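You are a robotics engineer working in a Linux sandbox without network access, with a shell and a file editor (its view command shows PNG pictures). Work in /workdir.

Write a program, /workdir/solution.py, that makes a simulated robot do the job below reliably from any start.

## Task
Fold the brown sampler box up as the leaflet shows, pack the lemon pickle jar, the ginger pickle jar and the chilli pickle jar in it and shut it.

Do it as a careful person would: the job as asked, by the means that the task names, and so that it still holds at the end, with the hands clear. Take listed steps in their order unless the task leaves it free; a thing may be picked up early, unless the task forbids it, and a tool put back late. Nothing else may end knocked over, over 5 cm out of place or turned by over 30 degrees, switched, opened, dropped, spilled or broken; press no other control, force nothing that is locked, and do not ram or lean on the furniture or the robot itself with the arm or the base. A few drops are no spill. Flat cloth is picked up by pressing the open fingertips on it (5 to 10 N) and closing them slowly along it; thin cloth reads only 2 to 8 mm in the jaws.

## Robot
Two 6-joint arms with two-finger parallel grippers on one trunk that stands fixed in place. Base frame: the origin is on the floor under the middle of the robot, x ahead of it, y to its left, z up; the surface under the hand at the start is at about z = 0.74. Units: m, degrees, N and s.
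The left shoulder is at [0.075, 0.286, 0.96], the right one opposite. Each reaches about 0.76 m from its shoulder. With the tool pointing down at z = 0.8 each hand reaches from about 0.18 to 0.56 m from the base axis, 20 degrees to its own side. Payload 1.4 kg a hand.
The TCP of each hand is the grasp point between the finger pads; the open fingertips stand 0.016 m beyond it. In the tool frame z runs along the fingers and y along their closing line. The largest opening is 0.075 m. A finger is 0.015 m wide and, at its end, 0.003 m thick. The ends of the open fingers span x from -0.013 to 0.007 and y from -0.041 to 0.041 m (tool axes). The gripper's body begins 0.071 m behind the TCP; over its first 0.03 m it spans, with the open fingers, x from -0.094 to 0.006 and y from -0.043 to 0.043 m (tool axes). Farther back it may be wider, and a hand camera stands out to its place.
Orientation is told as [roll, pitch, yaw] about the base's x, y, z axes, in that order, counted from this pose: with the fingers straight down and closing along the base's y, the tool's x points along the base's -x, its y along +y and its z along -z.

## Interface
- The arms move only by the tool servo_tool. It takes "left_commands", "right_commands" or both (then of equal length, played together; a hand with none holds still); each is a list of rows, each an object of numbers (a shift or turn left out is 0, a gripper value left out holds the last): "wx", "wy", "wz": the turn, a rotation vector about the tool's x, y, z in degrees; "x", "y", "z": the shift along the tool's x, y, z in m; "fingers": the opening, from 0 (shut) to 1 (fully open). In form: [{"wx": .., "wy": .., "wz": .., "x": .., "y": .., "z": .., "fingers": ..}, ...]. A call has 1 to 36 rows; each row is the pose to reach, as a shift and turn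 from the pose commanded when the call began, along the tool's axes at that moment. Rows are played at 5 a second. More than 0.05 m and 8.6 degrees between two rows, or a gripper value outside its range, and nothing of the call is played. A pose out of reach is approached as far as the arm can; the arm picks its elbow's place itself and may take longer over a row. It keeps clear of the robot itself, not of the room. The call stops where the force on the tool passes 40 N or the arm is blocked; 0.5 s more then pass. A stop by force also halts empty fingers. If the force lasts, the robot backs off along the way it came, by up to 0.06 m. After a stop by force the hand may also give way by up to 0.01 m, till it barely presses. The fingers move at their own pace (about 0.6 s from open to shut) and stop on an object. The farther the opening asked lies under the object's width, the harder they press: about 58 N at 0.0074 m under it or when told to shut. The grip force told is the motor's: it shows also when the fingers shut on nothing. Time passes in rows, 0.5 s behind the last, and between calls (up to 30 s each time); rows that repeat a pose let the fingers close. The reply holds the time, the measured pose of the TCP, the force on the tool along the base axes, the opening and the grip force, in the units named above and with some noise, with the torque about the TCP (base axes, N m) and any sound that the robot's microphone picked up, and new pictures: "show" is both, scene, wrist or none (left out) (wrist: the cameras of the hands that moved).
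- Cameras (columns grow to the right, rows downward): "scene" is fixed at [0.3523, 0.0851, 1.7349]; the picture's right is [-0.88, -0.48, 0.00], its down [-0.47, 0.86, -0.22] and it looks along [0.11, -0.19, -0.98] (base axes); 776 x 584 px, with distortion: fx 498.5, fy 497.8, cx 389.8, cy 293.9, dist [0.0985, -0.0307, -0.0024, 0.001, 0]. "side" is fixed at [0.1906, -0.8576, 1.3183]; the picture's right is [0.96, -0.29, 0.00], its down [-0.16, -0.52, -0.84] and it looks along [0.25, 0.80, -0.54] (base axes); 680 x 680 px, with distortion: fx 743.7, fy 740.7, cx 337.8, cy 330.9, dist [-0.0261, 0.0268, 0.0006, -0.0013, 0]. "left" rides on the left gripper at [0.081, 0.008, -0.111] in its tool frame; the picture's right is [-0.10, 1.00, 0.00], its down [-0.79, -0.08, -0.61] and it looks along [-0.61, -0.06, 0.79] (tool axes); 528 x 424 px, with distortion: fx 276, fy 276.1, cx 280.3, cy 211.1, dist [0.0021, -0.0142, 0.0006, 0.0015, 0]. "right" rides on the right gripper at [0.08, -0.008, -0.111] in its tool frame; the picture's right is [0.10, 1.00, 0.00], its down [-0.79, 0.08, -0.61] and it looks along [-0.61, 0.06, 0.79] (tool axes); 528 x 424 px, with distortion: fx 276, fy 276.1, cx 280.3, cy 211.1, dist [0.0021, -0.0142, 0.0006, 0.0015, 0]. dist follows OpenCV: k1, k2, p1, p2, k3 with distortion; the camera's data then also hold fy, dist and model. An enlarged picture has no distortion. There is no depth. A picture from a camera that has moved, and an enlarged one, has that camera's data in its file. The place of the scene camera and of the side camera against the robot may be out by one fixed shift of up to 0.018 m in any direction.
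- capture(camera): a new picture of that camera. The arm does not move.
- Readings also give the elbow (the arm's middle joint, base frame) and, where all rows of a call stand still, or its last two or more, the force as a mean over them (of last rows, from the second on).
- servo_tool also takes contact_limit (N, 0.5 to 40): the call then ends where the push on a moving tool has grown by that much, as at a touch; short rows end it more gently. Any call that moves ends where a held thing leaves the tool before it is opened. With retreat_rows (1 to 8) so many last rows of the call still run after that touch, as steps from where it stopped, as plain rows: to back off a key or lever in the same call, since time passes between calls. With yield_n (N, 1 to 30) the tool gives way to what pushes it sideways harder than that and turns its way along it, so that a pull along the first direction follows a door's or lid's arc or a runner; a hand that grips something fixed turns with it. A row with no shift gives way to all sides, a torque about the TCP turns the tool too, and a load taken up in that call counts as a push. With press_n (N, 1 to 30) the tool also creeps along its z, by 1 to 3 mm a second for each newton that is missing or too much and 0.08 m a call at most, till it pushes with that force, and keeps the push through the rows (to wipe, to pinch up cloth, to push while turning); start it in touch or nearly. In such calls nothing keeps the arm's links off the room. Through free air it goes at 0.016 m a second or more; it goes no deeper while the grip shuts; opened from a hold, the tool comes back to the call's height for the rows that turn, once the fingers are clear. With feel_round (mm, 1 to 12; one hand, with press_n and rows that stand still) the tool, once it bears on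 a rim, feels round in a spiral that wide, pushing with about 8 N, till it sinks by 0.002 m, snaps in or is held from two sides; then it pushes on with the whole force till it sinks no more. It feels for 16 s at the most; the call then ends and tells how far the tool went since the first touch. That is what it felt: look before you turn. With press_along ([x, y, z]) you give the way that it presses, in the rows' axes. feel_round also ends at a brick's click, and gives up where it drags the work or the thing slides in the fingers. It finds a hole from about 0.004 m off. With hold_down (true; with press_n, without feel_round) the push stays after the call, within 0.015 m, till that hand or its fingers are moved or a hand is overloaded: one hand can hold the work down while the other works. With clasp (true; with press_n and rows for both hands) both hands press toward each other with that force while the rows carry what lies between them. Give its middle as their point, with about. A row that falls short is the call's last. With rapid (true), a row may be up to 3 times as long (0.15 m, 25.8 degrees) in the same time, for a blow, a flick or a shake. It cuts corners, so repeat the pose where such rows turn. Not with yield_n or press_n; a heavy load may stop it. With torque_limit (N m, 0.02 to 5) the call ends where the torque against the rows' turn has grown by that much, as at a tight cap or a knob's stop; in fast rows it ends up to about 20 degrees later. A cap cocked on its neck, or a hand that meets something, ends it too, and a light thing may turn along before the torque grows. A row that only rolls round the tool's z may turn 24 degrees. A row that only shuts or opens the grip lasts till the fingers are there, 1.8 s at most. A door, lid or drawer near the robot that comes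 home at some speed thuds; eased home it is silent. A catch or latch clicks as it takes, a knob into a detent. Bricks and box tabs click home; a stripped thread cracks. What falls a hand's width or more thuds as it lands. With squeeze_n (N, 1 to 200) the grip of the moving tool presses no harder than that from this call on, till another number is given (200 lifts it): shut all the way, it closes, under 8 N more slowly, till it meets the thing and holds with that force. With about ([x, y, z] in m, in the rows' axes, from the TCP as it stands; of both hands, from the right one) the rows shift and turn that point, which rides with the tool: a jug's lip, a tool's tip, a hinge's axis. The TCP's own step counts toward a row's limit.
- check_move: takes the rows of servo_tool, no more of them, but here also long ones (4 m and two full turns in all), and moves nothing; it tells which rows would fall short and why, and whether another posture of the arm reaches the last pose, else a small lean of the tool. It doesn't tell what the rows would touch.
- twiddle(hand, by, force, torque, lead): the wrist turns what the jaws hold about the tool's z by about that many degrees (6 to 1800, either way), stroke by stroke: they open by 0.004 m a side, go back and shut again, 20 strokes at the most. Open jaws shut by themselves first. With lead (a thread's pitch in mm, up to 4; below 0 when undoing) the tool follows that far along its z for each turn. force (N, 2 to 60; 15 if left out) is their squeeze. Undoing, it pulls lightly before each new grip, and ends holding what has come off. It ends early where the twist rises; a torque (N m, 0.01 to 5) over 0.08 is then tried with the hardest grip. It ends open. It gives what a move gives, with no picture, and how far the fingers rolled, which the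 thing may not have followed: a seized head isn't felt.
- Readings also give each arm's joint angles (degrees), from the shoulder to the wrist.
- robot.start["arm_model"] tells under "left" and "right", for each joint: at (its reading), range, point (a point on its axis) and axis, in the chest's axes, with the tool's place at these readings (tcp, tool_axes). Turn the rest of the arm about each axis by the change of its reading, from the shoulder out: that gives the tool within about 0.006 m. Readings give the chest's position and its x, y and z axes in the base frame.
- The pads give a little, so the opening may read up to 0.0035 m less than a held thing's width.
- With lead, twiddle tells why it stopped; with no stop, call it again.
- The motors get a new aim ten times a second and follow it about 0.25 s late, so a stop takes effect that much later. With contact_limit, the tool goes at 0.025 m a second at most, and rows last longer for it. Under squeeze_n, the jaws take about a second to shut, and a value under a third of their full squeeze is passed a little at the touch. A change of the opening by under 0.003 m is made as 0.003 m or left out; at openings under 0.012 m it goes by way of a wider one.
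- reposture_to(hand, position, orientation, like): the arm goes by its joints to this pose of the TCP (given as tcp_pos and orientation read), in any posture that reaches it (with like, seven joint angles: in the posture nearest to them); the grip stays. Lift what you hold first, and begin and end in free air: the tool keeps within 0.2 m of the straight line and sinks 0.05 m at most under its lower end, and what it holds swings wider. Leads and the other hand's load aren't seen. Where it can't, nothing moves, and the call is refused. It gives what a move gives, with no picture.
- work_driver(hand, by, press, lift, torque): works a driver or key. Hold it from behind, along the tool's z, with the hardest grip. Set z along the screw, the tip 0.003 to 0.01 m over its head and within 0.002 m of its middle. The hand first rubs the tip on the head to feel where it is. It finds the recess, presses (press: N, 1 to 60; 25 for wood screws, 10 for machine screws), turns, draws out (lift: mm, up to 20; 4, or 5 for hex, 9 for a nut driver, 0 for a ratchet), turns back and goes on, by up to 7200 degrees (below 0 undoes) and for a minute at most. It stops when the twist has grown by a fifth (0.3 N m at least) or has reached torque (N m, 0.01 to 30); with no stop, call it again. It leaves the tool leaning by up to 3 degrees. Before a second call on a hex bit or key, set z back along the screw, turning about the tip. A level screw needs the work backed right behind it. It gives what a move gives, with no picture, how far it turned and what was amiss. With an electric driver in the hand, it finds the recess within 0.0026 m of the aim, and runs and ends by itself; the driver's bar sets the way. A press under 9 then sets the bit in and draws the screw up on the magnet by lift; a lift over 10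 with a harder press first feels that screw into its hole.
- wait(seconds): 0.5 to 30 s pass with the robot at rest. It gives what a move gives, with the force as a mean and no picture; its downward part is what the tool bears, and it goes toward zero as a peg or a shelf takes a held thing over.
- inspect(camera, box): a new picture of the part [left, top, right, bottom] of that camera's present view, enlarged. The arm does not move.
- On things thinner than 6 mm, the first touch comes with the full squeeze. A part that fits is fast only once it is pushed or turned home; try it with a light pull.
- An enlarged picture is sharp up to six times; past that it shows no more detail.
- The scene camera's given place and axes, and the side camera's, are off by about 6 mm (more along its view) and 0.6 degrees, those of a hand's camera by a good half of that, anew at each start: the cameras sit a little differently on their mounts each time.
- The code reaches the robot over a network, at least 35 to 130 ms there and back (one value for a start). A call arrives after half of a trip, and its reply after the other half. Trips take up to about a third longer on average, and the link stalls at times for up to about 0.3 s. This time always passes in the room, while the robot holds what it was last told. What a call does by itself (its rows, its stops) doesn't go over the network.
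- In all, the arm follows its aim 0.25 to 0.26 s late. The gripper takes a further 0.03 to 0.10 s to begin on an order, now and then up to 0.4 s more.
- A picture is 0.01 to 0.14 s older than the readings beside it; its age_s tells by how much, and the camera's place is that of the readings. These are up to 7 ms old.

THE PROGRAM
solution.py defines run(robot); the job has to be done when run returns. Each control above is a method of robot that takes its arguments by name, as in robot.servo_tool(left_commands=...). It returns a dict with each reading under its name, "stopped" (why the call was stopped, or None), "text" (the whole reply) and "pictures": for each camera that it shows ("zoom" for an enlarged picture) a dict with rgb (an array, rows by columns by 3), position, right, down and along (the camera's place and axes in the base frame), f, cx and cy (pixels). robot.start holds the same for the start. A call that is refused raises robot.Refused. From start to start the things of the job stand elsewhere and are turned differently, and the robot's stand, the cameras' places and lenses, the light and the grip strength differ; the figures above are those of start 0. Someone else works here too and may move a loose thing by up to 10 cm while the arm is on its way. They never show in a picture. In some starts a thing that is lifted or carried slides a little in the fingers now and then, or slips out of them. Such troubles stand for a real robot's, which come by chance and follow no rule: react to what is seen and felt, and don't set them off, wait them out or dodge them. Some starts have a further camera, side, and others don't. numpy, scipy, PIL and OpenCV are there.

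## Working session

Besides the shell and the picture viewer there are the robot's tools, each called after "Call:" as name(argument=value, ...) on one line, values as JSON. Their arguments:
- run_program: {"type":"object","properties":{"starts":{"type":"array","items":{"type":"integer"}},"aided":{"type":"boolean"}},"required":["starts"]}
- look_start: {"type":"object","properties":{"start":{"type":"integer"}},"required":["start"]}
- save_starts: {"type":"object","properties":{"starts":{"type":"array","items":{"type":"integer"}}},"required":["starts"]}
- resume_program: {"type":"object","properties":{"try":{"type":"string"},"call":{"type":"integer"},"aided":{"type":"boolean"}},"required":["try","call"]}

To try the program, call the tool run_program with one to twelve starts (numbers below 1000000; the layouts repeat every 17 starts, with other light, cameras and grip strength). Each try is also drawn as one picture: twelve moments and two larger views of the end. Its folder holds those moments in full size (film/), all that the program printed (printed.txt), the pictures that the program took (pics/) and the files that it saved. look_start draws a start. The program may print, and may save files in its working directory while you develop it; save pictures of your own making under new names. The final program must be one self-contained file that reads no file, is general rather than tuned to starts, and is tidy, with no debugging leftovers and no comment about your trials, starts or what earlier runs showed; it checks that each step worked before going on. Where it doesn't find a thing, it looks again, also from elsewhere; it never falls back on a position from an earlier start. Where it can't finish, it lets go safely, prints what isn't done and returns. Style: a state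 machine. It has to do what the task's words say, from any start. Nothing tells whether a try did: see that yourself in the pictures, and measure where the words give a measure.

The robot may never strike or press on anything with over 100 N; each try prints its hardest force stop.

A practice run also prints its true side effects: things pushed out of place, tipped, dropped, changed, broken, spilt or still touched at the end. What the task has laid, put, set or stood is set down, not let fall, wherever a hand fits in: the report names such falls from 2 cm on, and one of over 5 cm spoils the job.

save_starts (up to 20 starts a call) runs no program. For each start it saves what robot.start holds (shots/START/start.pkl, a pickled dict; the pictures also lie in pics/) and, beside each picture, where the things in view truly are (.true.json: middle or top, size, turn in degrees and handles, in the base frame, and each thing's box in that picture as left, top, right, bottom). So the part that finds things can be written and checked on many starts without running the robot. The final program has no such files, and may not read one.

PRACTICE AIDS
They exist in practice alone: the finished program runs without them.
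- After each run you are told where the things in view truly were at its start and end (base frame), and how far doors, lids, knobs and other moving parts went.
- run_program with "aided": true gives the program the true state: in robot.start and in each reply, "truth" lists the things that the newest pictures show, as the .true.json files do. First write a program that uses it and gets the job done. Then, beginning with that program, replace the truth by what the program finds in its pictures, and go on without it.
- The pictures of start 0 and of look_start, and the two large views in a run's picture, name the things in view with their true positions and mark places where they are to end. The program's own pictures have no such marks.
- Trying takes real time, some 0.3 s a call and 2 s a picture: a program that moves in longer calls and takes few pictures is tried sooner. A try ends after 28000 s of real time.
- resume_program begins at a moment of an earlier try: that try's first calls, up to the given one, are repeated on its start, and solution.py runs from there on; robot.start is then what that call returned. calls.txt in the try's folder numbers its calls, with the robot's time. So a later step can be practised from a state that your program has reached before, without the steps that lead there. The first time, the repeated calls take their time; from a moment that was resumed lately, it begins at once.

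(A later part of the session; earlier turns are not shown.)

Call:
run_program(starts=[112,119,120,121,122,123,124,126], aided=true)

```text
start 112: the program ran to its end; ended at 758 s after 377 calls; force stops 1, the hardest at 46 N; side effects: sampler front is still touched; sampler inner is still touched; picture: runs/109_start112/film.png
truly, at the start (base frame, m): brown sampler box middle [0.443, 0.019, 0.741], turned 140.0 degrees; lemon pickle jar middle [0.639, 0.212, 0.76], turned -66.0 degrees; brown sampler box inside top [0.442, 0.018, 0.743], turned 140.0 degrees; ginger pickle jar middle [0.679, 0.127, 0.76], turned 172.0 degrees; chilli pickle jar middle [0.747, -0.003, 0.76], turned -141.0 degrees; brown sampler box lid middle [0.305, -0.148, 0.741], turned to 0.0 degrees (shut 90.0, open 0.0); brown sampler box back wall middle [0.372, -0.067, 0.741], turned to -0.0 degrees (shut 90.0, open 0.0); brown sampler box right lid wing middle [0.229, -0.089, 0.741], turned to 0.0 degrees (shut 90.0, open 0.0); brown sampler box left lid wing middle [0.377, -0.212, 0.741], turned to 0.0 degrees (shut 90.0, open 0.0); brown sampler box right back ear middle [0.291, 0.001, 0.741], turned to 0.0 degrees (shut 90.0, open 0.0); brown sampler box lid flap middle [0.24, -0.226, 0.741], turned to 0.0 degrees (shut 90.0, open 0.0); brown sampler box left back ear middle [0.454, -0.134, 0.741], turned to 0.0 degrees (shut 90.0, open 0.0); brown sampler box right side middle [0.362, 0.087, 0.741], turned to 0.0 degrees (shut 90.0, open 0.0); brown sampler box right front ear middle [0.434, 0.173, 0.741], turned to -0.0 degrees (shut 90.0, open 0.0); brown sampler box left side middle [0.525, -0.049, 0.741], turned to 0.0 degrees (shut 90.0, open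 0.0); brown sampler box front wall middle [0.514, 0.105, 0.741], turned to -0.0 degrees (shut 90.0, open 0.0)
truly, at the end (base frame, m): brown sampler box middle [0.43, -0.021, 0.742], turned 146.0 degrees; lemon pickle jar middle [0.469, -0.023, 0.763], turned -99.0 degrees; brown sampler box inside top [0.429, -0.023, 0.743], turned 146.0 degrees; ginger pickle jar middle [0.453, -0.078, 0.763], turned 146.0 degrees; chilli pickle jar middle [0.726, 0.091, 0.76], turned -45.0 degrees; brown sampler box inner wall middle [0.474, 0.045, 0.768], turned to 101.1 degrees (shut 90.0, open 0.0); brown sampler box front wall middle [0.478, 0.051, 0.766], turned to 89.6 degrees (shut 90.0, open 0.0); brown sampler box wall top middle [0.476, 0.048, 0.791], turned to 79.4 degrees (shut 90.0, open 0.0); brown sampler box right front ear middle [0.432, 0.077, 0.767], turned to 89.6 degrees (shut 90.0, open 0.0); brown sampler box left lid wing middle [0.402, -0.2, 0.835], turned to 94.3 degrees (shut 90.0, open 0.0); brown sampler box left front ear middle [0.519, 0.019, 0.766], turned to 89.6 degrees (shut 90.0, open 0.0); brown sampler box lid flap middle [0.313, -0.197, 0.908], turned to 66.0 degrees (shut 90.0, open 0.0); brown sampler box right side middle [0.361, 0.024, 0.766], turned to 88.7 degrees (shut 90.0, open 0.0); brown sampler box lid middle [0.331, -0.17, 0.822], turned to 42.7 degrees (shut 90.0, open 0.0); brown sampler box left side middle [0.498, -0.067, 0.766], turned to 89.9 degrees (shut 90.0, open 0.0); brown sampler box left back ear middle [0.428, -0.121, 0.766], turned to 88.4 degrees (shut 90.0, open 0.0)
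truly, parts that move: brown sampler box lid turns from 90 (shut) to 0 (open) degrees: 0 at the start, -2.8 to 61.2 on the way, 42.7 at the end; brown sampler box back wall turns from 90 (shut) to 0 (open) degrees: -0 at the start, -1.6 to 28.3 on the way, 14.5 at the end; brown sampler box right lid wing turns from 90 (shut) to 0 (open) degrees: 0 at the start, 0 to 172 on the way, 94.7 at the end; brown sampler box left lid wing turns from 90 (shut) to 0 (open) degrees: 0 at the start, 0 to 172 on the way, 94.3 at the end; brown sampler box right back ear turns from 90 (shut) to 0 (open) degrees: 0 at the start, -19.2 to 126.2 on the way, 88.9 at the end; brown sampler box lid flap turns from 90 (shut) to 0 (open) degrees: 0 at the start, -3.7 to 66.3 on the way, 66 at the end; brown sampler box left back ear turns from 90 (shut) to 0 (open) degrees: 0 at the start, -17.9 to 90.7 on the way, 88.4 at the end; brown sampler box right side turns from 90 (shut) to 0 (open) degrees: 0 at the start, 0 to 144.5 on the way, 88.7 at the end

start 119: the program ran to its end; ended at 557 s after 262 calls; force stops 0; side effects: sampler left side is still touched; picture: runs/109_start119/film.png
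truly, at the start (base frame, m): brown sampler box middle [0.341, -0.12, 0.741], turned 148.0 degrees; lemon pickle jar middle [0.472, 0.058, 0.76], turned 74.0 degrees; brown sampler box inside top [0.34, -0.122, 0.743], turned 148.0 degrees; ginger pickle jar middle [0.641, -0.131, 0.76], turned -167.0 degrees; chilli pickle jar middle [0.616, 0.123, 0.76], turned -70.0 degrees; brown sampler box right front ear middle [0.31, 0.031, 0.741], turned to -0.0 degrees (shut 90.0, open 0.0); brown sampler box inner wall middle [0.429, 0.021, 0.741], turned to 0.0 degrees (shut 90.0, open 0.0); brown sampler box wall top middle [0.414, -0.002, 0.741], turned to -0.0 degrees (shut 90.0, open 0.0); brown sampler box front wall middle [0.399, -0.026, 0.741], turned to -0.0 degrees (shut 90.0, open 0.0); brown sampler box back wall middle [0.282, -0.215, 0.741], turned to -0.0 degrees (shut 90.0, open 0.0); brown sampler box right side middle [0.25, -0.064, 0.741], turned to 0.0 degrees (shut 90.0, open 0.0); brown sampler box right back ear middle [0.192, -0.158, 0.741], turned to 0.0 degrees (shut 90.0, open 0.0); brown sampler box left back ear middle [0.372, -0.27, 0.741], turned to 0.0 degrees (shut 90.0, open 0.0); brown sampler box lid middle [0.226, -0.305, 0.741], turned to 0.0 degrees (shut 90.0, open 0.0); brown sampler box right lid wing middle [0.143, -0.257, 0.741], turned to 0.0 degrees (shut 90.0, open 0.0); brown sampler box left side middle [0.431, -0.176, 0.741], turned to 0.0 degrees (shut 90.0, open 0.0)
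truly, at the end (base frame, m): brown sampler box middle [0.331, -0.122, 0.741], turned 143.0 degrees; lemon pickle jar middle [0.537, 0.138, 0.76], turned 86.0 degrees; brown sampler box inside top [0.33, -0.123, 0.743], turned 143.0 degrees; ginger pickle jar middle [0.641, -0.131, 0.76], turned -167.0 degrees; chilli pickle jar middle [0.616, 0.123, 0.76], turned -70.0 degrees; brown sampler box left back ear middle [0.327, -0.223, 0.769], turned to 89.5 degrees (shut 90.0, open 0.0); brown sampler box left side middle [0.398, -0.172, 0.766], turned to 83.5 degrees (shut 90.0, open 0.0); brown sampler box right side middle [0.261, -0.069, 0.765], turned to 75.5 degrees (shut 90.0, open 0.0); brown sampler box right front ear middle [0.336, -0.015, 0.772], turned to 78.3 degrees (shut 90.0, open 0.0); brown sampler box back wall middle [0.264, -0.211, 0.741], turned to 0.0 degrees (shut 90.0, open 0.0); brown sampler box left front ear middle [0.425, -0.088, 0.769], turned to 89.3 degrees (shut 90.0, open 0.0); brown sampler box right back ear middle [0.233, -0.15, 0.772], turned to 94.5 degrees (shut 90.0, open 0.0); brown sampler box front wall middle [0.397, -0.033, 0.742], turned to 0.1 degrees (shut 90.0, open 0.0); brown sampler box wall top middle [0.414, -0.01, 0.742], turned to -0.4 degrees (shut 90.0, open 0.0); brown sampler box left lid wing middle [0.276, -0.356, 0.742], turned to 0.7 degrees (shut 90.0, open 0.0); brown sampler box inner wall middle [0.431, 0.012, 0.742], turned to 0.4 degrees (shut 90.0, open 0.0)
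truly, parts that move: brown sampler box right front ear turns from 90 (shut) to 0 (open) degrees: -0 at the start, -14 to 80.8 on the way, 78.3 at the end; brown sampler box inner wall turns from 90 (shut) to 0 (open) degrees: 0 at the start, 0 to 0.6 on the way, 0.4 at the end; brown sampler box wall top turns from 90 (shut) to 0 (open) degrees: -0 at the start, -0.5 to 0.1 on the way, -0.4 at the end; brown sampler box front wall turns from 90 (shut) to 0 (open) degrees: -0 at the start, -0.4 to 0.6 on the way, 0.1 at the end; brown sampler box back wall turns from 90 (shut) to 0 (open) degrees: -0 at the start, -0.3 to 0.7 on the way, 0 at the end; brown sampler box right side turns from 90 (shut) to 0 (open) degrees: 0 at the start, 0 to 142.9 on the way, 75.5 at the end; brown sampler box right back ear turns from 90 (shut) to 0 (open) degrees: 0 at the start, -14.3 to 115.4 on the way, 94.5 at the end; brown sampler box left back ear turns from 90 (shut) to 0 (open) degrees: 0 at the start, -19.1 to 90.7 on the way, 89.5 at the end

start 120: the program ran to its end; ended at 814 s after 395 calls; force stops 0; side effects: none; picture: runs/109_start120/film.png
truly, at the start (base frame, m): brown sampler box middle [0.375, -0.111, 0.741], turned 131.0 degrees; lemon pickle jar middle [0.384, 0.126, 0.76], turned 47.0 degrees; brown sampler box inside top [0.373, -0.112, 0.743], turned 131.0 degrees; ginger pickle jar middle [0.573, 0.031, 0.76], turned 177.0 degrees; chilli pickle jar middle [0.47, 0.093, 0.76], turned 175.0 degrees; brown sampler box back wall middle [0.291, -0.183, 0.741], turned to -0.0 degrees (shut 90.0, open 0.0); brown sampler box right side middle [0.305, -0.03, 0.741], turned to 0.0 degrees (shut 90.0, open 0.0); brown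 sampler box right back ear middle [0.222, -0.103, 0.741], turned to 0.0 degrees (shut 90.0, open 0.0); brown sampler box right front ear middle [0.39, 0.043, 0.741], turned to 0.0 degrees (shut 90.0, open 0.0); brown sampler box left side middle [0.444, -0.191, 0.741], turned to 0.0 degrees (shut 90.0, open 0.0); brown sampler box left back ear middle [0.36, -0.263, 0.741], turned to 0.0 degrees (shut 90.0, open 0.0); brown sampler box front wall middle [0.459, -0.038, 0.741], turned to -0.0 degrees (shut 90.0, open 0.0); brown sampler box lid middle [0.21, -0.253, 0.741], turned to 0.0 degrees (shut 90.0, open 0.0); brown sampler box right lid wing middle [0.145, -0.182, 0.742], turned to 0.0 degrees (shut 90.0, open 0.0); brown sampler box wall top middle [0.48, -0.02, 0.741], turned to -0.0 degrees (shut 90.0, open 0.0); brown sampler box left lid wing middle [0.271, -0.327, 0.741], turned to 0.0 degrees (shut 90.0, open 0.0)
truly, at the end (base frame, m): brown sampler box middle [0.41, -0.029, 0.741], turned 163.0 degrees; brown sampler box inside top [0.41, -0.03, 0.743], turned 163.0 degrees; ginger pickle jar middle [0.428, -0.011, 0.763], turned -172.0 degrees; chilli pickle jar middle [0.444, -0.074, 0.763], turned -152.0 degrees; brown sampler box right front ear middle [0.384, 0.066, 0.766], turned to 89.6 degrees (shut 90.0, open 0.0); brown sampler box wall top middle [0.434, 0.051, 0.791], turned to 88.7 degrees (shut 90.0, open 0.0); brown sampler box front wall middle [0.435, 0.054, 0.766], turned to 89.4 degrees (shut 90.0, open 0.0); brown sampler box inner wall middle [0.433, 0.048, 0.766], turned to 90.9 degrees (shut 90.0, open 0.0); brown sampler box lid flap middle [0.432, 0.043, 0.765], turned to 84.9 degrees (shut 90.0, open 0.0); brown sampler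 box right side middle [0.332, -0.005, 0.766], turned to 89.6 degrees (shut 90.0, open 0.0); brown sampler box right lid wing middle [0.336, -0.011, 0.769], turned to 94.0 degrees (shut 90.0, open 0.0); brown sampler box left front ear middle [0.484, 0.036, 0.766], turned to 89.6 degrees (shut 90.0, open 0.0); brown sampler box lid middle [0.408, -0.036, 0.788], turned to 94.3 degrees (shut 90.0, open 0.0); leaflet middle [0.629, -0.409, 0.873], turned -145.0 degrees; brown sampler box back wall middle [0.385, -0.113, 0.766], turned to 87.6 degrees (shut 90.0, open 0.0); brown sampler box left back ear middle [0.438, -0.124, 0.766], turned to 89.4 degrees (shut 90.0, open 0.0)
truly, parts that move: brown sampler box back wall turns from 90 (shut) to 0 (open) degrees: -0 at the start, -1.7 to 90.8 on the way, 87.6 at the end; brown sampler box right side turns from 90 (shut) to 0 (open) degrees: 0 at the start, 0 to 144.3 on the way, 89.6 at the end; brown sampler box right back ear turns from 90 (shut) to 0 (open) degrees: 0 at the start, -18.7 to 118.5 on the way, 89.6 at the end; brown sampler box right front ear turns from 90 (shut) to 0 (open) degrees: 0 at the start, -18.4 to 90.3 on the way, 89.6 at the end; brown sampler box left side turns from 90 (shut) to 0 (open) degrees: 0 at the start, 0 to 144.1 on the way, 89.6 at the end; brown sampler box left back ear turns from 90 (shut) to 0 (open) degrees: 0 at the start, -18.1 to 100.2 on the way, 89.4 at the end; brown sampler box front wall turns from 90 (shut) to 0 (open) degrees: -0 at the start, -0.1 to 90.5 on the way, 89.4 at the end; brown sampler box lid turns from 90 (shut) to 0 (open) degrees: 0 at the start, -2.8 to 94.7 on the way, 94.3 at the end

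start 121: the program ran to its end; ended at 771 s after 373 calls; force stops 0; side effects: sampler front is still touched; sampler inner is still touched; picture: runs/109_start121/film.png
truly, at the start (base frame, m): brown sampler box middle [0.342, -0.08, 0.741], turned 158.0 degrees; lemon pickle jar middle [0.546, 0.018, 0.76], turned -157.0 degrees; brown sampler box inside top [0.342, -0.082, 0.743], turned 158.0 degrees; ginger pickle jar middle [0.542, 0.15, 0.76], turned 4.0 degrees; chilli pickle jar middle [0.601, -0.056, 0.76], turned 177.0 degrees; brown sampler box back wall middle [0.302, -0.184, 0.741], turned to -0.0 degrees (shut 90.0, open 0.0); brown sampler box right front ear middle [0.285, 0.063, 0.741], turned to -0.0 degrees (shut 90.0, open 0.0); brown sampler box right back ear middle [0.203, -0.145, 0.741], turned to 0.0 degrees (shut 90.0, open 0.0); brown sampler box left back ear middle [0.4, -0.222, 0.741], turned to 0.0 degrees (shut 90.0, open 0.0); brown sampler box right side middle [0.244, -0.042, 0.741], turned to 0.0 degrees (shut 90.0, open 0.0); brown sampler box lid middle [0.263, -0.283, 0.741], turned to 0.0 degrees (shut 90.0, open 0.0); brown sampler box left side middle [0.441, -0.119, 0.741], turned to 0.0 degrees (shut 90.0, open 0.0); brown sampler box wall top middle [0.394, 0.049, 0.741], turned to -0.0 degrees (shut 90.0, open 0.0); brown sampler box front wall middle [0.383, 0.023, 0.741], turned to -0.0 degrees (shut 90.0, open 0.0); brown sampler box inner wall middle [0.404, 0.075, 0.741], turned to 0.0 degrees (shut 90.0, open 0.0); brown sampler box right lid wing middle [0.172, -0.25, 0.741], turned to 0.0 degrees (shut 90.0, open 0.0)
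truly, at the end (base frame, m): brown sampler box middle [0.41, -0.024, 0.743], turned 171.0 degrees; lemon pickle jar middle [0.437, -0.004, 0.764], turned -140.0 degrees; brown sampler box inside top [0.41, -0.025, 0.744], turned 171.0 degrees; ginger pickle jar middle [0.461, -0.061, 0.763], turned 10.0 degrees; chilli pickle jar middle [0.626, -0.029, 0.76], turned -151.0 degrees; brown sampler box front wall middle [0.424, 0.062, 0.767], turned to 89.7 degrees (shut 90.0, open 0.0); brown sampler box inner wall middle [0.423, 0.055, 0.769], turned to 102.5 degrees (shut 90.0, open 0.0); brown sampler box wall top middle [0.424, 0.058, 0.792], turned to 77.9 degrees (shut 90.0, open 0.0); brown sampler box lid flap middle [0.381, -0.222, 0.912], turned to 66.2 degrees (shut 90.0, open 0.0); brown sampler box right front ear middle [0.371, 0.067, 0.769], turned to 89.6 degrees (shut 90.0, open 0.0); brown sampler box left front ear middle [0.476, 0.05, 0.767], turned to 89.6 degrees (shut 90.0, open 0.0); brown sampler box right side middle [0.329, -0.011, 0.769], turned to 88.7 degrees (shut 90.0, open 0.0); brown sampler box right lid wing middle [0.312, -0.169, 0.838], turned to 95.0 degrees (shut 90.0, open 0.0); brown sampler box lid middle [0.384, -0.196, 0.825], turned to 48.5 degrees (shut 90.0, open 0.0); brown sampler box left side middle [0.491, -0.037, 0.766], turned to 88.7 degrees (shut 90.0, open 0.0); brown sampler box left lid wing middle [0.461, -0.192, 0.836], turned to 94.9 degrees (shut 90.0, open 0.0)
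truly, parts that move: brown sampler box back wall turns from 90 (shut) to 0 (open) degrees: -0 at the start, -1.6 to 28.6 on the way, 9.2 at the end; brown sampler box right front ear turns from 90 (shut) to 0 (open) degrees: -0 at the start, -15.7 to 90.4 on the way, 89.6 at the end; brown sampler box right back ear turns from 90 (shut) to 0 (open) degrees: 0 at the start, -16.3 to 113 on the way, 88.6 at the end; brown sampler box left back ear turns from 90 (shut) to 0 (open) degrees: 0 at the start, -16.3 to 91 on the way, 88.7 at the end; brown sampler box right side turns from 90 (shut) to 0 (open) degrees: 0 at the start, 0 to 143.4 on the way, 88.7 at the end; brown sampler box lid turns from 90 (shut) to 0 (open) degrees: 0 at the start, -2.8 to 64.6 on the way, 48.5 at the end; brown sampler box left side turns from 90 (shut) to 0 (open) degrees: 0 at the start, 0 to 143.4 on the way, 88.7 at the end; brown sampler box wall top turns from 90 (shut) to 0 (open) degrees: -0 at the start, -0.4 to 82.3 on the way, 77.9 at the end

start 122: the program ran to its end; ended at 220 s after 119 calls; force stops 0; side effects: none; picture: runs/109_start122/film.png
truly, at the start (base frame, m): brown sampler box middle [0.433, -0.123, 0.741], turned 160.0 degrees; lemon pickle jar middle [0.723, 0.001, 0.76], turned 47.0 degrees; brown sampler box inside top [0.433, -0.124, 0.743], turned 160.0 degrees; ginger pickle jar middle [0.615, 0.078, 0.76], turned 175.0 degrees; chilli pickle jar middle [0.593, 0.179, 0.76], turned 28.0 degrees; brown sampler box right side middle [0.334, -0.086, 0.741], turned to 0.0 degrees (shut 90.0, open 0.0); brown sampler box right back ear middle [0.296, -0.19, 0.741], turned to 0.0 degrees (shut 90.0, open 0.0); brown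 sampler box back wall middle [0.395, -0.227, 0.741], turned to -0.0 degrees (shut 90.0, open 0.0); brown sampler box right front ear middle [0.373, 0.019, 0.741], turned to -0.0 degrees (shut 90.0, open 0.0); brown sampler box right lid wing middle [0.267, -0.297, 0.741], turned to 0.0 degrees (shut 90.0, open 0.0); brown sampler box front wall middle [0.472, -0.018, 0.741], turned to -0.0 degrees (shut 90.0, open 0.0); brown sampler box lid middle [0.359, -0.327, 0.741], turned to 0.0 degrees (shut 90.0, open 0.0); brown sampler box wall top middle [0.481, 0.008, 0.741], turned to -0.0 degrees (shut 90.0, open 0.0); brown sampler box left side middle [0.533, -0.159, 0.741], turned to 0.0 degrees (shut 90.0, open 0.0); brown sampler box left back ear middle [0.495, -0.263, 0.741], turned to 0.0 degrees (shut 90.0, open 0.0); brown sampler box inner wall middle [0.491, 0.034, 0.741], turned to 0.0 degrees (shut 90.0, open 0.0)
truly, at the end (base frame, m): brown sampler box middle [0.391, -0.108, 0.741], turned 162.0 degrees; lemon pickle jar middle [0.723, 0.001, 0.76], turned 47.0 degrees; brown sampler box inside top [0.39, -0.109, 0.743], turned 162.0 degrees; ginger pickle jar middle [0.615, 0.078, 0.76], turned 175.0 degrees; chilli pickle jar middle [0.593, 0.179, 0.76], turned 28.0 degrees; brown sampler box left side middle [0.485, -0.139, 0.759], turned to 43.8 degrees (shut 90.0, open 0.0); brown sampler box left front ear middle [0.52, -0.032, 0.759], turned to 0.1 degrees (shut 90.0, open 0.0); brown sampler box front wall middle [0.426, -0.002, 0.742], turned to 0.2 degrees (shut 90.0, open 0.0); brown sampler box left back ear middle [0.45, -0.244, 0.759], turned to 0.2 degrees (shut 90.0, open 0.0); brown sampler box wall top middle [0.435, 0.024, 0.742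], turned to -0.0 degrees (shut 90.0, open 0.0); brown sampler box inner wall middle [0.444, 0.051, 0.742], turned to -0.0 degrees (shut 90.0, open 0.0); brown sampler box back wall middle [0.356, -0.213, 0.741], turned to -0.0 degrees (shut 90.0, open 0.0); brown sampler box right side middle [0.29, -0.074, 0.742], turned to 0.0 degrees (shut 90.0, open 0.0); brown sampler box right front ear middle [0.326, 0.033, 0.742], turned to 0.2 degrees (shut 90.0, open 0.0); brown sampler box left lid wing middle [0.412, -0.347, 0.742], turned to 0.1 degrees (shut 90.0, open 0.0); brown sampler box right back ear middle [0.255, -0.179, 0.742], turned to 0.2 degrees (shut 90.0, open 0.0)
truly, parts that move: brown sampler box right side turns from 90 (shut) to 0 (open) degrees: 0 at the start, 0 to 0 on the way, 0 at the end; brown sampler box right back ear turns from 90 (shut) to 0 (open) degrees: 0 at the start, 0 to 0.2 on the way, 0.2 at the end; brown sampler box back wall turns from 90 (shut) to 0 (open) degrees: -0 at the start, -0 to 0.1 on the way, -0 at the end; brown sampler box right front ear turns from 90 (shut) to 0 (open) degrees: -0 at the start, -0 to 0.2 on the way, 0.2 at the end; brown sampler box right lid wing turns from 90 (shut) to 0 (open) degrees: 0 at the start, 0 to 0 on the way, 0 at the end; brown sampler box front wall turns from 90 (shut) to 0 (open) degrees: -0 at the start, -0 to 0.5 on the way, 0.2 at the end; brown sampler box lid turns from 90 (shut) to 0 (open) degrees: 0 at the start, 0 to 0 on the way, 0 at the end; brown sampler box wall top turns from 90 (shut) to 0 (open) degrees: -0 at the start, -0 to -0 on the way, -0 at the end

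start 123: the program ran to its end; ended at 666 s after 321 calls; force stops 0; side effects: none; picture: runs/109_start123/film.png
truly, at the start (base frame, m): brown sampler box middle [0.335, -0.209, 0.741], turned 145.0 degrees; lemon pickle jar middle [0.623, 0.102, 0.76], turned 133.0 degrees; brown sampler box inside top [0.334, -0.21, 0.743], turned 145.0 degrees; ginger pickle jar middle [0.464, 0.045, 0.76], turned 64.0 degrees; chilli pickle jar middle [0.549, -0.012, 0.76], turned 119.0 degrees; brown sampler box back wall middle [0.272, -0.3, 0.741], turned to -0.0 degrees (shut 90.0, open 0.0); brown sampler box left side middle [0.422, -0.27, 0.741], turned to 0.0 degrees (shut 90.0, open 0.0); brown sampler box right side middle [0.249, -0.148, 0.741], turned to 0.0 degrees (shut 90.0, open 0.0); brown sampler box right front ear middle [0.313, -0.056, 0.741], turned to -0.0 degrees (shut 90.0, open 0.0); brown sampler box front wall middle [0.399, -0.117, 0.741], turned to -0.0 degrees (shut 90.0, open 0.0); brown sampler box left back ear middle [0.359, -0.36, 0.741], turned to 0.0 degrees (shut 90.0, open 0.0); brown sampler box right back ear middle [0.185, -0.238, 0.741], turned to 0.0 degrees (shut 90.0, open 0.0); brown sampler box wall top middle [0.415, -0.095, 0.741], turned to -0.0 degrees (shut 90.0, open 0.0); brown sampler box left front ear middle [0.487, -0.177, 0.741], turned to -0.0 degrees (shut 90.0, open 0.0); brown sampler box inner wall middle [0.431, -0.072, 0.741], turned to 0.0 degrees (shut 90.0, open 0.0); brown sampler box lid middle [0.211, -0.386, 0.741], turned to 0.0 degrees (shut 90.0, open 0.0)
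truly, at the end (base frame, m): brown sampler box middle [0.398, -0.016, 0.741], turned 167.0 degrees; lemon pickle jar middle [0.378, -0.042, 0.763], turned 139.0 degrees; brown sampler box inside top [0.397, -0.017, 0.743], turned 167.0 degrees; ginger pickle jar middle [0.418, 0.007, 0.763], turned 81.0 degrees; chilli pickle jar middle [0.434, -0.054, 0.763], turned 162.0 degrees; leaflet middle [0.477, -0.481, 0.873], turned -135.0 degrees; brown sampler box right front ear middle [0.366, 0.078, 0.766], turned to 89.6 degrees (shut 90.0, open 0.0); brown sampler box wall top middle [0.417, 0.065, 0.791], turned to 77.5 degrees (shut 90.0, open 0.0); brown sampler box front wall middle [0.418, 0.069, 0.766], turned to 89.6 degrees (shut 90.0, open 0.0); brown sampler box inner wall middle [0.416, 0.062, 0.768], turned to 101.6 degrees (shut 90.0, open 0.0); brown sampler box lid flap middle [0.415, 0.057, 0.766], turned to 85.6 degrees (shut 90.0, open 0.0); brown sampler box right side middle [0.318, 0.003, 0.766], turned to 89.5 degrees (shut 90.0, open 0.0); brown sampler box right lid wing middle [0.323, -0.002, 0.769], turned to 92.5 degrees (shut 90.0, open 0.0); brown sampler box left front ear middle [0.468, 0.053, 0.766], turned to 89.6 degrees (shut 90.0, open 0.0); brown sampler box lid middle [0.396, -0.023, 0.788], turned to 94.0 degrees (shut 90.0, open 0.0); brown sampler box back wall middle [0.378, -0.101, 0.766], turned to 87.5 degrees (shut 90.0, open 0.0)
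truly, parts that move: brown sampler box back wall turns from 90 (shut) to 0 (open) degrees: -0 at the start, -1.5 to 90.6 on the way, 87.5 at the end; brown sampler box left side turns from 90 (shut) to 0 (open) degrees: 0 at the start, 0 to 143.5 on the way, 89.5 at the end; brown sampler box right side turns from 90 (shut) to 0 (open) degrees: 0 at the start, 0 to 144.1 on the way, 89.5 at the end; brown sampler box right front ear turns from 90 (shut) to 0 (open) degrees: -0 at the start, -17.9 to 90.1 on the way, 89.6 at the end; brown sampler box front wall turns from 90 (shut) to 0 (open) degrees: -0 at the start, -0 to 90.5 on the way, 89.6 at the end; brown sampler box left back ear turns from 90 (shut) to 0 (open) degrees: 0 at the start, -16.7 to 93.2 on the way, 89.4 at the end; brown sampler box right back ear turns from 90 (shut) to 0 (open) degrees: 0 at the start, -18.2 to 156.2 on the way, 89.4 at the end; brown sampler box wall top turns from 90 (shut) to 0 (open) degrees: -0 at the start, -0.5 to 84.3 on the way, 77.5 at the end

start 124: the program ran to its end; ended at 773 s after 381 calls; force stops 0; side effects: none; picture: runs/109_start124/film.png
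truly, at the start (base frame, m): brown sampler box middle [0.308, -0.092, 0.741], turned 136.0 degrees; lemon pickle jar middle [0.474, 0.193, 0.76], turned 18.0 degrees; brown sampler box inside top [0.307, -0.093, 0.743], turned 136.0 degrees; ginger pickle jar middle [0.609, 0.067, 0.76], turned -161.0 degrees; chilli pickle jar middle [0.706, 0.008, 0.76], turned -179.0 degrees; brown sampler box left side middle [0.385, -0.165, 0.741], turned to 0.0 degrees (shut 90.0, open 0.0); brown sampler box back wall middle [0.231, -0.172, 0.741], turned to -0.0 degrees (shut 90.0, open 0.0); brown sampler box front wall middle [0.385, -0.011, 0.741], turned to -0.0 degrees (shut 90.0, open 0.0); brown sampler box right side middle [0.231, -0.018, 0.741], turned to 0.0 degrees (shut 90.0, open 0.0); brown sampler box left back ear middle [0.308, -0.245, 0.741], turned to 0.0 degrees (shut 90.0, open 0.0); brown sampler box left front ear middle [0.462, -0.083, 0.741], turned to -0.0 degrees (shut 90.0, open 0.0); brown sampler box wall top middle [0.404, 0.009, 0.741], turned to -0.0 degrees (shut 90.0, open 0.0); brown sampler box right front ear middle [0.309, 0.063, 0.741], turned to -0.0 degrees (shut 90.0, open 0.0); brown sampler box right back ear middle [0.155, -0.099, 0.741], turned to 0.0 degrees (shut 90.0, open 0.0); brown sampler box inner wall middle [0.423, 0.029, 0.741], turned to 0.0 degrees (shut 90.0, open 0.0); brown sampler box lid middle [0.158, -0.249, 0.741], turned to 0.0 degrees (shut 90.0, open 0.0)
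truly, at the end (base frame, m): brown sampler box middle [0.412, -0.022, 0.741], turned 166.0 degrees; lemon pickle jar middle [0.447, -0.061, 0.763], turned 18.0 degrees; brown sampler box inside top [0.411, -0.024, 0.743], turned 166.0 degrees; ginger pickle jar middle [0.432, 0.001, 0.763], turned -147.0 degrees; chilli pickle jar middle [0.388, -0.046, 0.763], turned -169.0 degrees; brown sampler box right front ear middle [0.382, 0.072, 0.766], turned to 89.6 degrees (shut 90.0, open 0.0); brown sampler box wall top middle [0.433, 0.058, 0.791], turned to 78.4 degrees (shut 90.0, open 0.0); leaflet middle [0.57, -0.363, 0.873], turned -116.0 degrees; brown sampler box front wall middle [0.434, 0.062, 0.766], turned to 89.6 degrees (shut 90.0, open 0.0); brown sampler box inner wall middle [0.432, 0.055, 0.768], turned to 101.5 degrees (shut 90.0, open 0.0); brown sampler box lid flap middle [0.431, 0.051, 0.767], turned to 85.1 degrees (shut 90.0, open 0.0); brown sampler box right side middle [0.333, -0.002, 0.766], turned to 89.6 degrees (shut 90.0, open 0.0); brown sampler box right lid wing middle [0.336, -0.007, 0.77], turned to 89.1 degrees (shut 90.0, open 0.0); brown sampler box left front ear middle [0.483, 0.045, 0.766], turned to 89.6 degrees (shut 90.0, open 0.0); brown sampler box lid middle [0.41, -0.029, 0.789], turned to 93.7 degrees (shut 90.0, open 0.0); brown sampler box back wall middle [0.39, -0.107, 0.766], turned to 87.5 degrees (shut 90.0, open 0.0)
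truly, parts that move: brown sampler box left side turns from 90 (shut) to 0 (open) degrees: 0 at the start, 0 to 144.3 on the way, 89.6 at the end; brown sampler box back wall turns from 90 (shut) to 0 (open) degrees: -0 at the start, -0.8 to 90.5 on the way, 87.5 at the end; brown sampler box front wall turns from 90 (shut) to 0 (open) degrees: -0 at the start, -0.1 to 90.5 on the way, 89.6 at the end; brown sampler box right side turns from 90 (shut) to 0 (open) degrees: 0 at the start, 0 to 143.7 on the way, 89.6 at the end; brown sampler box left back ear turns from 90 (shut) to 0 (open) degrees: 0 at the start, -18.8 to 91 on the way, 89.5 at the end; brown sampler box left front ear turns from 90 (shut) to 0 (open) degrees: -0 at the start, -18.4 to 91.8 on the way, 89.6 at the end; brown sampler box wall top turns from 90 (shut) to 0 (open) degrees: -0 at the start, -0.4 to 80 on the way, 78.4 at the end; brown sampler box right front ear turns from 90 (shut) to 0 (open) degrees: -0 at the start, -16.8 to 90.7 on the way, 89.6 at the end

start 126: the program ran to its end; ended at 720 s after 329 calls; force stops 0; side effects: none; picture: runs/109_start126/film.png
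truly, at the start (base frame, m): brown sampler box middle [0.395, -0.064, 0.741], turned 106.0 degrees; lemon pickle jar middle [0.618, -0.006, 0.76], turned 83.0 degrees; brown sampler box inside top [0.394, -0.065, 0.743], turned 106.0 degrees; ginger pickle jar middle [0.465, 0.159, 0.76], turned -145.0 degrees; chilli pickle jar middle [0.559, 0.112, 0.76], turned 107.0 degrees; brown sampler box back wall middle [0.288, -0.095, 0.741], turned to -0.0 degrees (shut 90.0, open 0.0); brown sampler box left back ear middle [0.318, -0.197, 0.741], turned to 0.0 degrees (shut 90.0, open 0.0); brown sampler box right back ear middle [0.26, 0.007, 0.741], turned to 0.0 degrees (shut 90.0, open 0.0); brown sampler box left side middle [0.424, -0.166, 0.741], turned to -0.0 degrees (shut 90.0, open 0.0); brown sampler box right side middle [0.366, 0.038, 0.741], turned to 0.0 degrees (shut 90.0, open 0.0); brown sampler box lid middle [0.186, -0.124, 0.741], turned to 0.0 degrees (shut 90.0, open 0.0); brown sampler box left lid wing middle [0.21, -0.217, 0.741], turned to 0.0 degrees (shut 90.0, open 0.0); brown sampler box right front ear middle [0.474, 0.069, 0.741], turned to -0.0 degrees (shut 90.0, open 0.0); brown sampler box right lid wing middle [0.157, -0.032, 0.741], turned to 0.0 degrees (shut 90.0, open 0.0); brown sampler box front wall middle [0.502, -0.034, 0.741], turned to -0.0 degrees (shut 90.0, open 0.0); brown sampler box left front ear middle [0.532, -0.135, 0.741], turned to -0.0 degrees (shut 90.0, open 0.0)
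truly, at the end (base frame, m): brown sampler box middle [0.402, -0.018, 0.741], turned 167.0 degrees; lemon pickle jar middle [0.379, -0.042, 0.763], turned 99.0 degrees; brown sampler box inside top [0.402, -0.02, 0.743], turned 167.0 degrees; ginger pickle jar middle [0.419, 0.006, 0.763], turned -140.0 degrees; chilli pickle jar middle [0.438, -0.054, 0.763], turned 114.0 degrees; brown sampler box right front ear middle [0.37, 0.075, 0.766], turned to 89.6 degrees (shut 90.0, open 0.0); brown sampler box wall top middle [0.421, 0.063, 0.791], turned to 76.5 degrees (shut 90.0, open 0.0); brown sampler box front wall middle [0.422, 0.067, 0.766], turned to 89.6 degrees (shut 90.0, open 0.0); brown sampler box inner wall middle [0.421, 0.06, 0.768], turned to 102.5 degrees (shut 90.0, open 0.0); brown sampler box lid flap middle [0.42, 0.055, 0.766], turned to 85.7 degrees (shut 90.0, open 0.0); brown sampler box right side middle [0.323, 0.001, 0.766], turned to 89.5 degrees (shut 90.0, open 0.0); brown sampler box right lid wing middle [0.326, -0.005, 0.769], turned to 89.3 degrees (shut 90.0, open 0.0); brown sampler box left front ear middle [0.472, 0.051, 0.766], turned to 89.6 degrees (shut 90.0, open 0.0); leaflet middle [0.609, -0.354, 0.873], turned -140.0 degrees; brown sampler box lid middle [0.401, -0.025, 0.788], turned to 94.0 degrees (shut 90.0, open 0.0); brown sampler box back wall middle [0.382, -0.103, 0.766], turned to 87.5 degrees (shut 90.0, open 0.0)
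truly, parts that move: brown sampler box back wall turns from 90 (shut) to 0 (open) degrees: -0 at the start, -1.6 to 90.5 on the way, 87.5 at the end; brown sampler box left back ear turns from 90 (shut) to 0 (open) degrees: 0 at the start, -17.9 to 91 on the way, 89.4 at the end; brown sampler box right back ear turns from 90 (shut) to 0 (open) degrees: 0 at the start, -19.9 to 110.1 on the way, 89.6 at the end; brown sampler box left side turns from 90 (shut) to 0 (open) degrees: -0 at the start, -0 to 144 on the way, 89.5 at the end; brown sampler box right side turns from 90 (shut) to 0 (open) degrees: 0 at the start, 0 to 144.8 on the way, 89.5 at the end; brown sampler box lid turns from 90 (shut) to 0 (open) degrees: 0 at the start, -2.9 to 94.1 on the way, 94 at the end; brown sampler box left lid wing turns from 90 (shut) to 0 (open) degrees: 0 at the start, 0 to 172 on the way, 93.3 at the end; brown sampler box right front ear turns from 90 (shut) to 0 (open) degrees: -0 at the start, -19.5 to 90 on the way, 89.6 at the end
```

```bash
cd /workdir && python3 br.py 109 1 2>&1 | head -200; wc -l src/*.py
```

```text
## 109_start112 L10 su0 ct14 c c c p b41 c c c p b73 be78 fe96 ro119 lo143 bw149 cl160 wi174 fl211 pa224 pa231 pa246 pa261 REC271 ct286 wi287 REC305 ct322 wi323 REC341 ct358 wi359 ['END call 377 t758 cpu145']
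   ! squeeze_wing:1827 stopped in row 12 (right hand): the held thing left the tool
   ! travel<look_out:1242 stopped in row 25 (right hand): the force on the tool passed its limit at 46 N
TROUBLE stopped in row 25 (right hand): the force on the tool passed its limit at 46 N (the readings are from after the stop); the commanded pose is now the measured one [('pack', 1890), ('shift_jar', 1359), ('
  a109-111  box(387 39 81 t0) err(16 -70 -2.2)
  a123 SR approach<bend_wing:1807 0:21.3/0.59 15:21.4/0.60 lid=43+3 Fwi=94-89
TROUBLE the far wing is not in the jaws [('wings', 1791), ('bend_wing', 1810), ('pinch', 1131)]
  a125-127 
  a139 SR approach<bend_wing:1807 0:17.3/0.50 15:17.3/0.51 NBea=89+0
TROUBLE the far wing is not in the jaws [('wings', 1791), ('bend_wing', 1810), ('pinch', 1131)]
  a141-143 
  a155 SR approach<bend_wing:1807 0:21.8/0.56 15:21.9/0.56
TROUBLE the far wing is not in the jaws [('wings', 1791), ('bend_wing', 1810), ('pinch', 1131)]
  a157-159 
## 109_start119 L0 su0 ct14 ct26 c c c p b53 c c c p b88 be93 fe111 ro134 REC143 ct161 be162 fe182 ro193 REC203 ct221 ro222 REC232 ct250 ro251 ['END call 262 t557 cpu145']
   ! claw_wall:1503 stopped in row 13 (right hand): the held thing left the tool
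   ! claw_wall:1503 stopped in row 3 (right hand): the held thing left the tool
   ! get_under_front:1626 left hand OOR: row 2 (row 2: the arm would meet the robot's body; short by 0.009 m and 0.0 degrees)
TROUBLE a pose is out of reach [('roll_front', 1648), ('get_under_front', 1626), ('go', 1032)]
  a57-59 
   ! get_under_front:1626 left hand OOR: row 2 (row 2: the arm would meet the robot's body; short by 0.007 m and 0.0 degrees)
   ! travel<approach:1121 left hand OOR: row 1 (row 1: the arm would meet the robot's body; short by 0.027 m and 4.0 degrees)
TROUBLE a pose is out of reach [('roll_front', 1648), ('get_under_front', 1628), ('approach', 1121), ('travel', 1046), ('go', 1032)]
  a80-82 
   ! get_under_front:1626 left hand OOR: row 2 (row 2: the arm would meet the robot's body; short by 0.009 m and 0.0 degrees)
TROUBLE a pose is out of reach [('roll_front', 1648), ('get_under_front', 1626), ('go', 1032)]
  a91-93 
   ! get_under_front:1626 left hand OOR: row 2 (row 2: the arm would meet the robot's body; short by 0.006 m and 0.0 degrees)
   ! travel<approach:1121 left hand OOR: row 1 (row 1: the arm would meet the robot's body; short by 0.029 m and 3.0 degrees)
TROUBLE a pose is out of reach [('roll_front', 1648), ('get_under_front', 1628), ('approach', 1121), ('travel', 1046), ('go', 1032)]
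  a102-104 
## 109_start120 L1 su0 ct14 ct46 c c c p b73 c c c p b104 be109 fe127 REC150 ct167 be168 fe188 ro211 lo235 bw243 cl254 wi268 fl307 pa321 pa336 pa351 pa366 ll369 tf380 pl385 in391 ['END call 395 t814 cpu134']
  a55 LRS fold_ear:1569 0:28.2/0.73 [NFea 44] Fwa=84-5 FBea=90-5 NFea=82-37
TROUBLE the near front ear does not stay in [('front_ears', 1559), ('fold_ear', 1569)]
  a58-60 
   ! squeeze_wing:1827 stopped in row 12 (right hand): the held thing left the tool
   ! squeeze_wing:1827 stopped in row 12 (right hand): the held thing left the tool
The box is folded, packed and shut.
## 109_start121 L2 su0 ct14 ct36 c c c p b63 c c c p b94 be99 fe117 ro140 lo164 bw172 cl183 wi197 fl234 pa250 pa265 pa280 REC292 ct305 pa306 REC317 ct330 pa331 REC342 ct355 fl356 ['END call 373 t770 cpu135']
   ! squeeze_wing:1827 stopped in row 12 (right hand): the held thing left the tool
  a113 L pick<pack:1891 NONE
TROUBLE the chilli jar is not in the jaws [('pack', 1891), ('pick', 1307), ('pinch', 1131)]
  a114-116 
  a126 L pick<pack:1891 NONE
TROUBLE the chilli jar is not in the jaws [('pack', 1891), ('pick', 1307), ('pinch', 1131)]
  a127-129 
  a139 L pick<pack:1891 NONE
TROUBLE the chilli jar is not in the jaws [('pack', 1891), ('pick', 1307), ('pinch', 1131)]
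  a140-142 
  a154 R approach<flap:1849 0:5.0/0.61 15:4.8/0.59 fla=66-67
TROUBLE the flap is not in the jaws [('flap', 1852), ('pinch', 1131)]
  a155-157  lid=48-7
## 109_start122 L3 su0 ct14 PULL15 ct23 c c c p REC52 ct65 c p REC74 ct87 c REC97 ct110 c p ['END call 119 t219 cpu33']
TROUBLE the far wall is not in the jaws [('pinch_wall', 1514), ('pinch', 1131)]
  a20-22  box(390 -107 72 t0) err(10 9 -1.0)
TROUBLE the far wall is not in the jaws [('pinch_wall', 1514), ('pinch', 1131)]
  a30-32 
  a41 R approach<claw_wall:1492 0:0.0/0.00 15:2.6/0.62 err(-16 -10 -1.1)
TROUBLE the box does not stay where it was seen [('claw_wall', 1492), ('approach', 1125)]
  a42-44 
TROUBLE the far wall is not in the jaws [('pinch_wall', 1514), ('pinch', 1131)]
  a52-54 
## 109_start123 L4 su0 ct14 ct36 c c c p b63 c c c p b94 be99 fe117 ro140 lo165 bw173 cl184 wi198 fl234 pa247 pa262 pa277 pa292 ll295 tf306 pl311 in317 ['END call 321 t666 cpu88']
The box is folded, packed and shut.
## 109_start124 L5 su0 ct14 ct26 c c c p b55 c c c p b86 be91 fe109 ro132 lo156 REC179 ct196 ro197 lo219 bw227 cl238 wi252 fl287 pa300 pa315 pa322 pa337 pa352 ll355 tf366 pl371 in377 ['END call 381 t773 cpu112']
   ! claw_wall:1503 stopped in row 5 (right hand): the held thing left the tool
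   ! claw_wall:1503 the right forearm leant on something, up to 15 N
   ! claw_wall:1504 the right forearm leant on something, up to 12 N
  a57 R approach<lock_front:1685 0:5.5/0.84 inn=112+2 Fwa=88-3 FFea=90-3
TROUBLE the tabs did not click into their slots [('lock_front', 1693)]
  a58-60  top=72-10 inn=108+6 box(345 -116 53 t0) err(-6 0 0.4)
The box is folded, packed and shut.
## 109_start126 L7 su0 ct14 ct46 c c c p b73 c c c p b104 be109 fe127 ro150 lo174 bw182 cl193 wi207 fl242 pa255 pa270 pa285 pa300 ll303 tf314 pl319 in325 ['END call 329 t720 cpu100']
The box is folded, packed and shut.
18:40
   136 src/dev.py
    29 src/dry.py
   184 src/m0_geo.py
   121 src/m1_box.py
   258 src/m2_see.py
   432 src/m3_rig.py
   367 src/m4_hands.py
   597 src/m5_job.py
    79 src/m6_run.py
  2203 total
```

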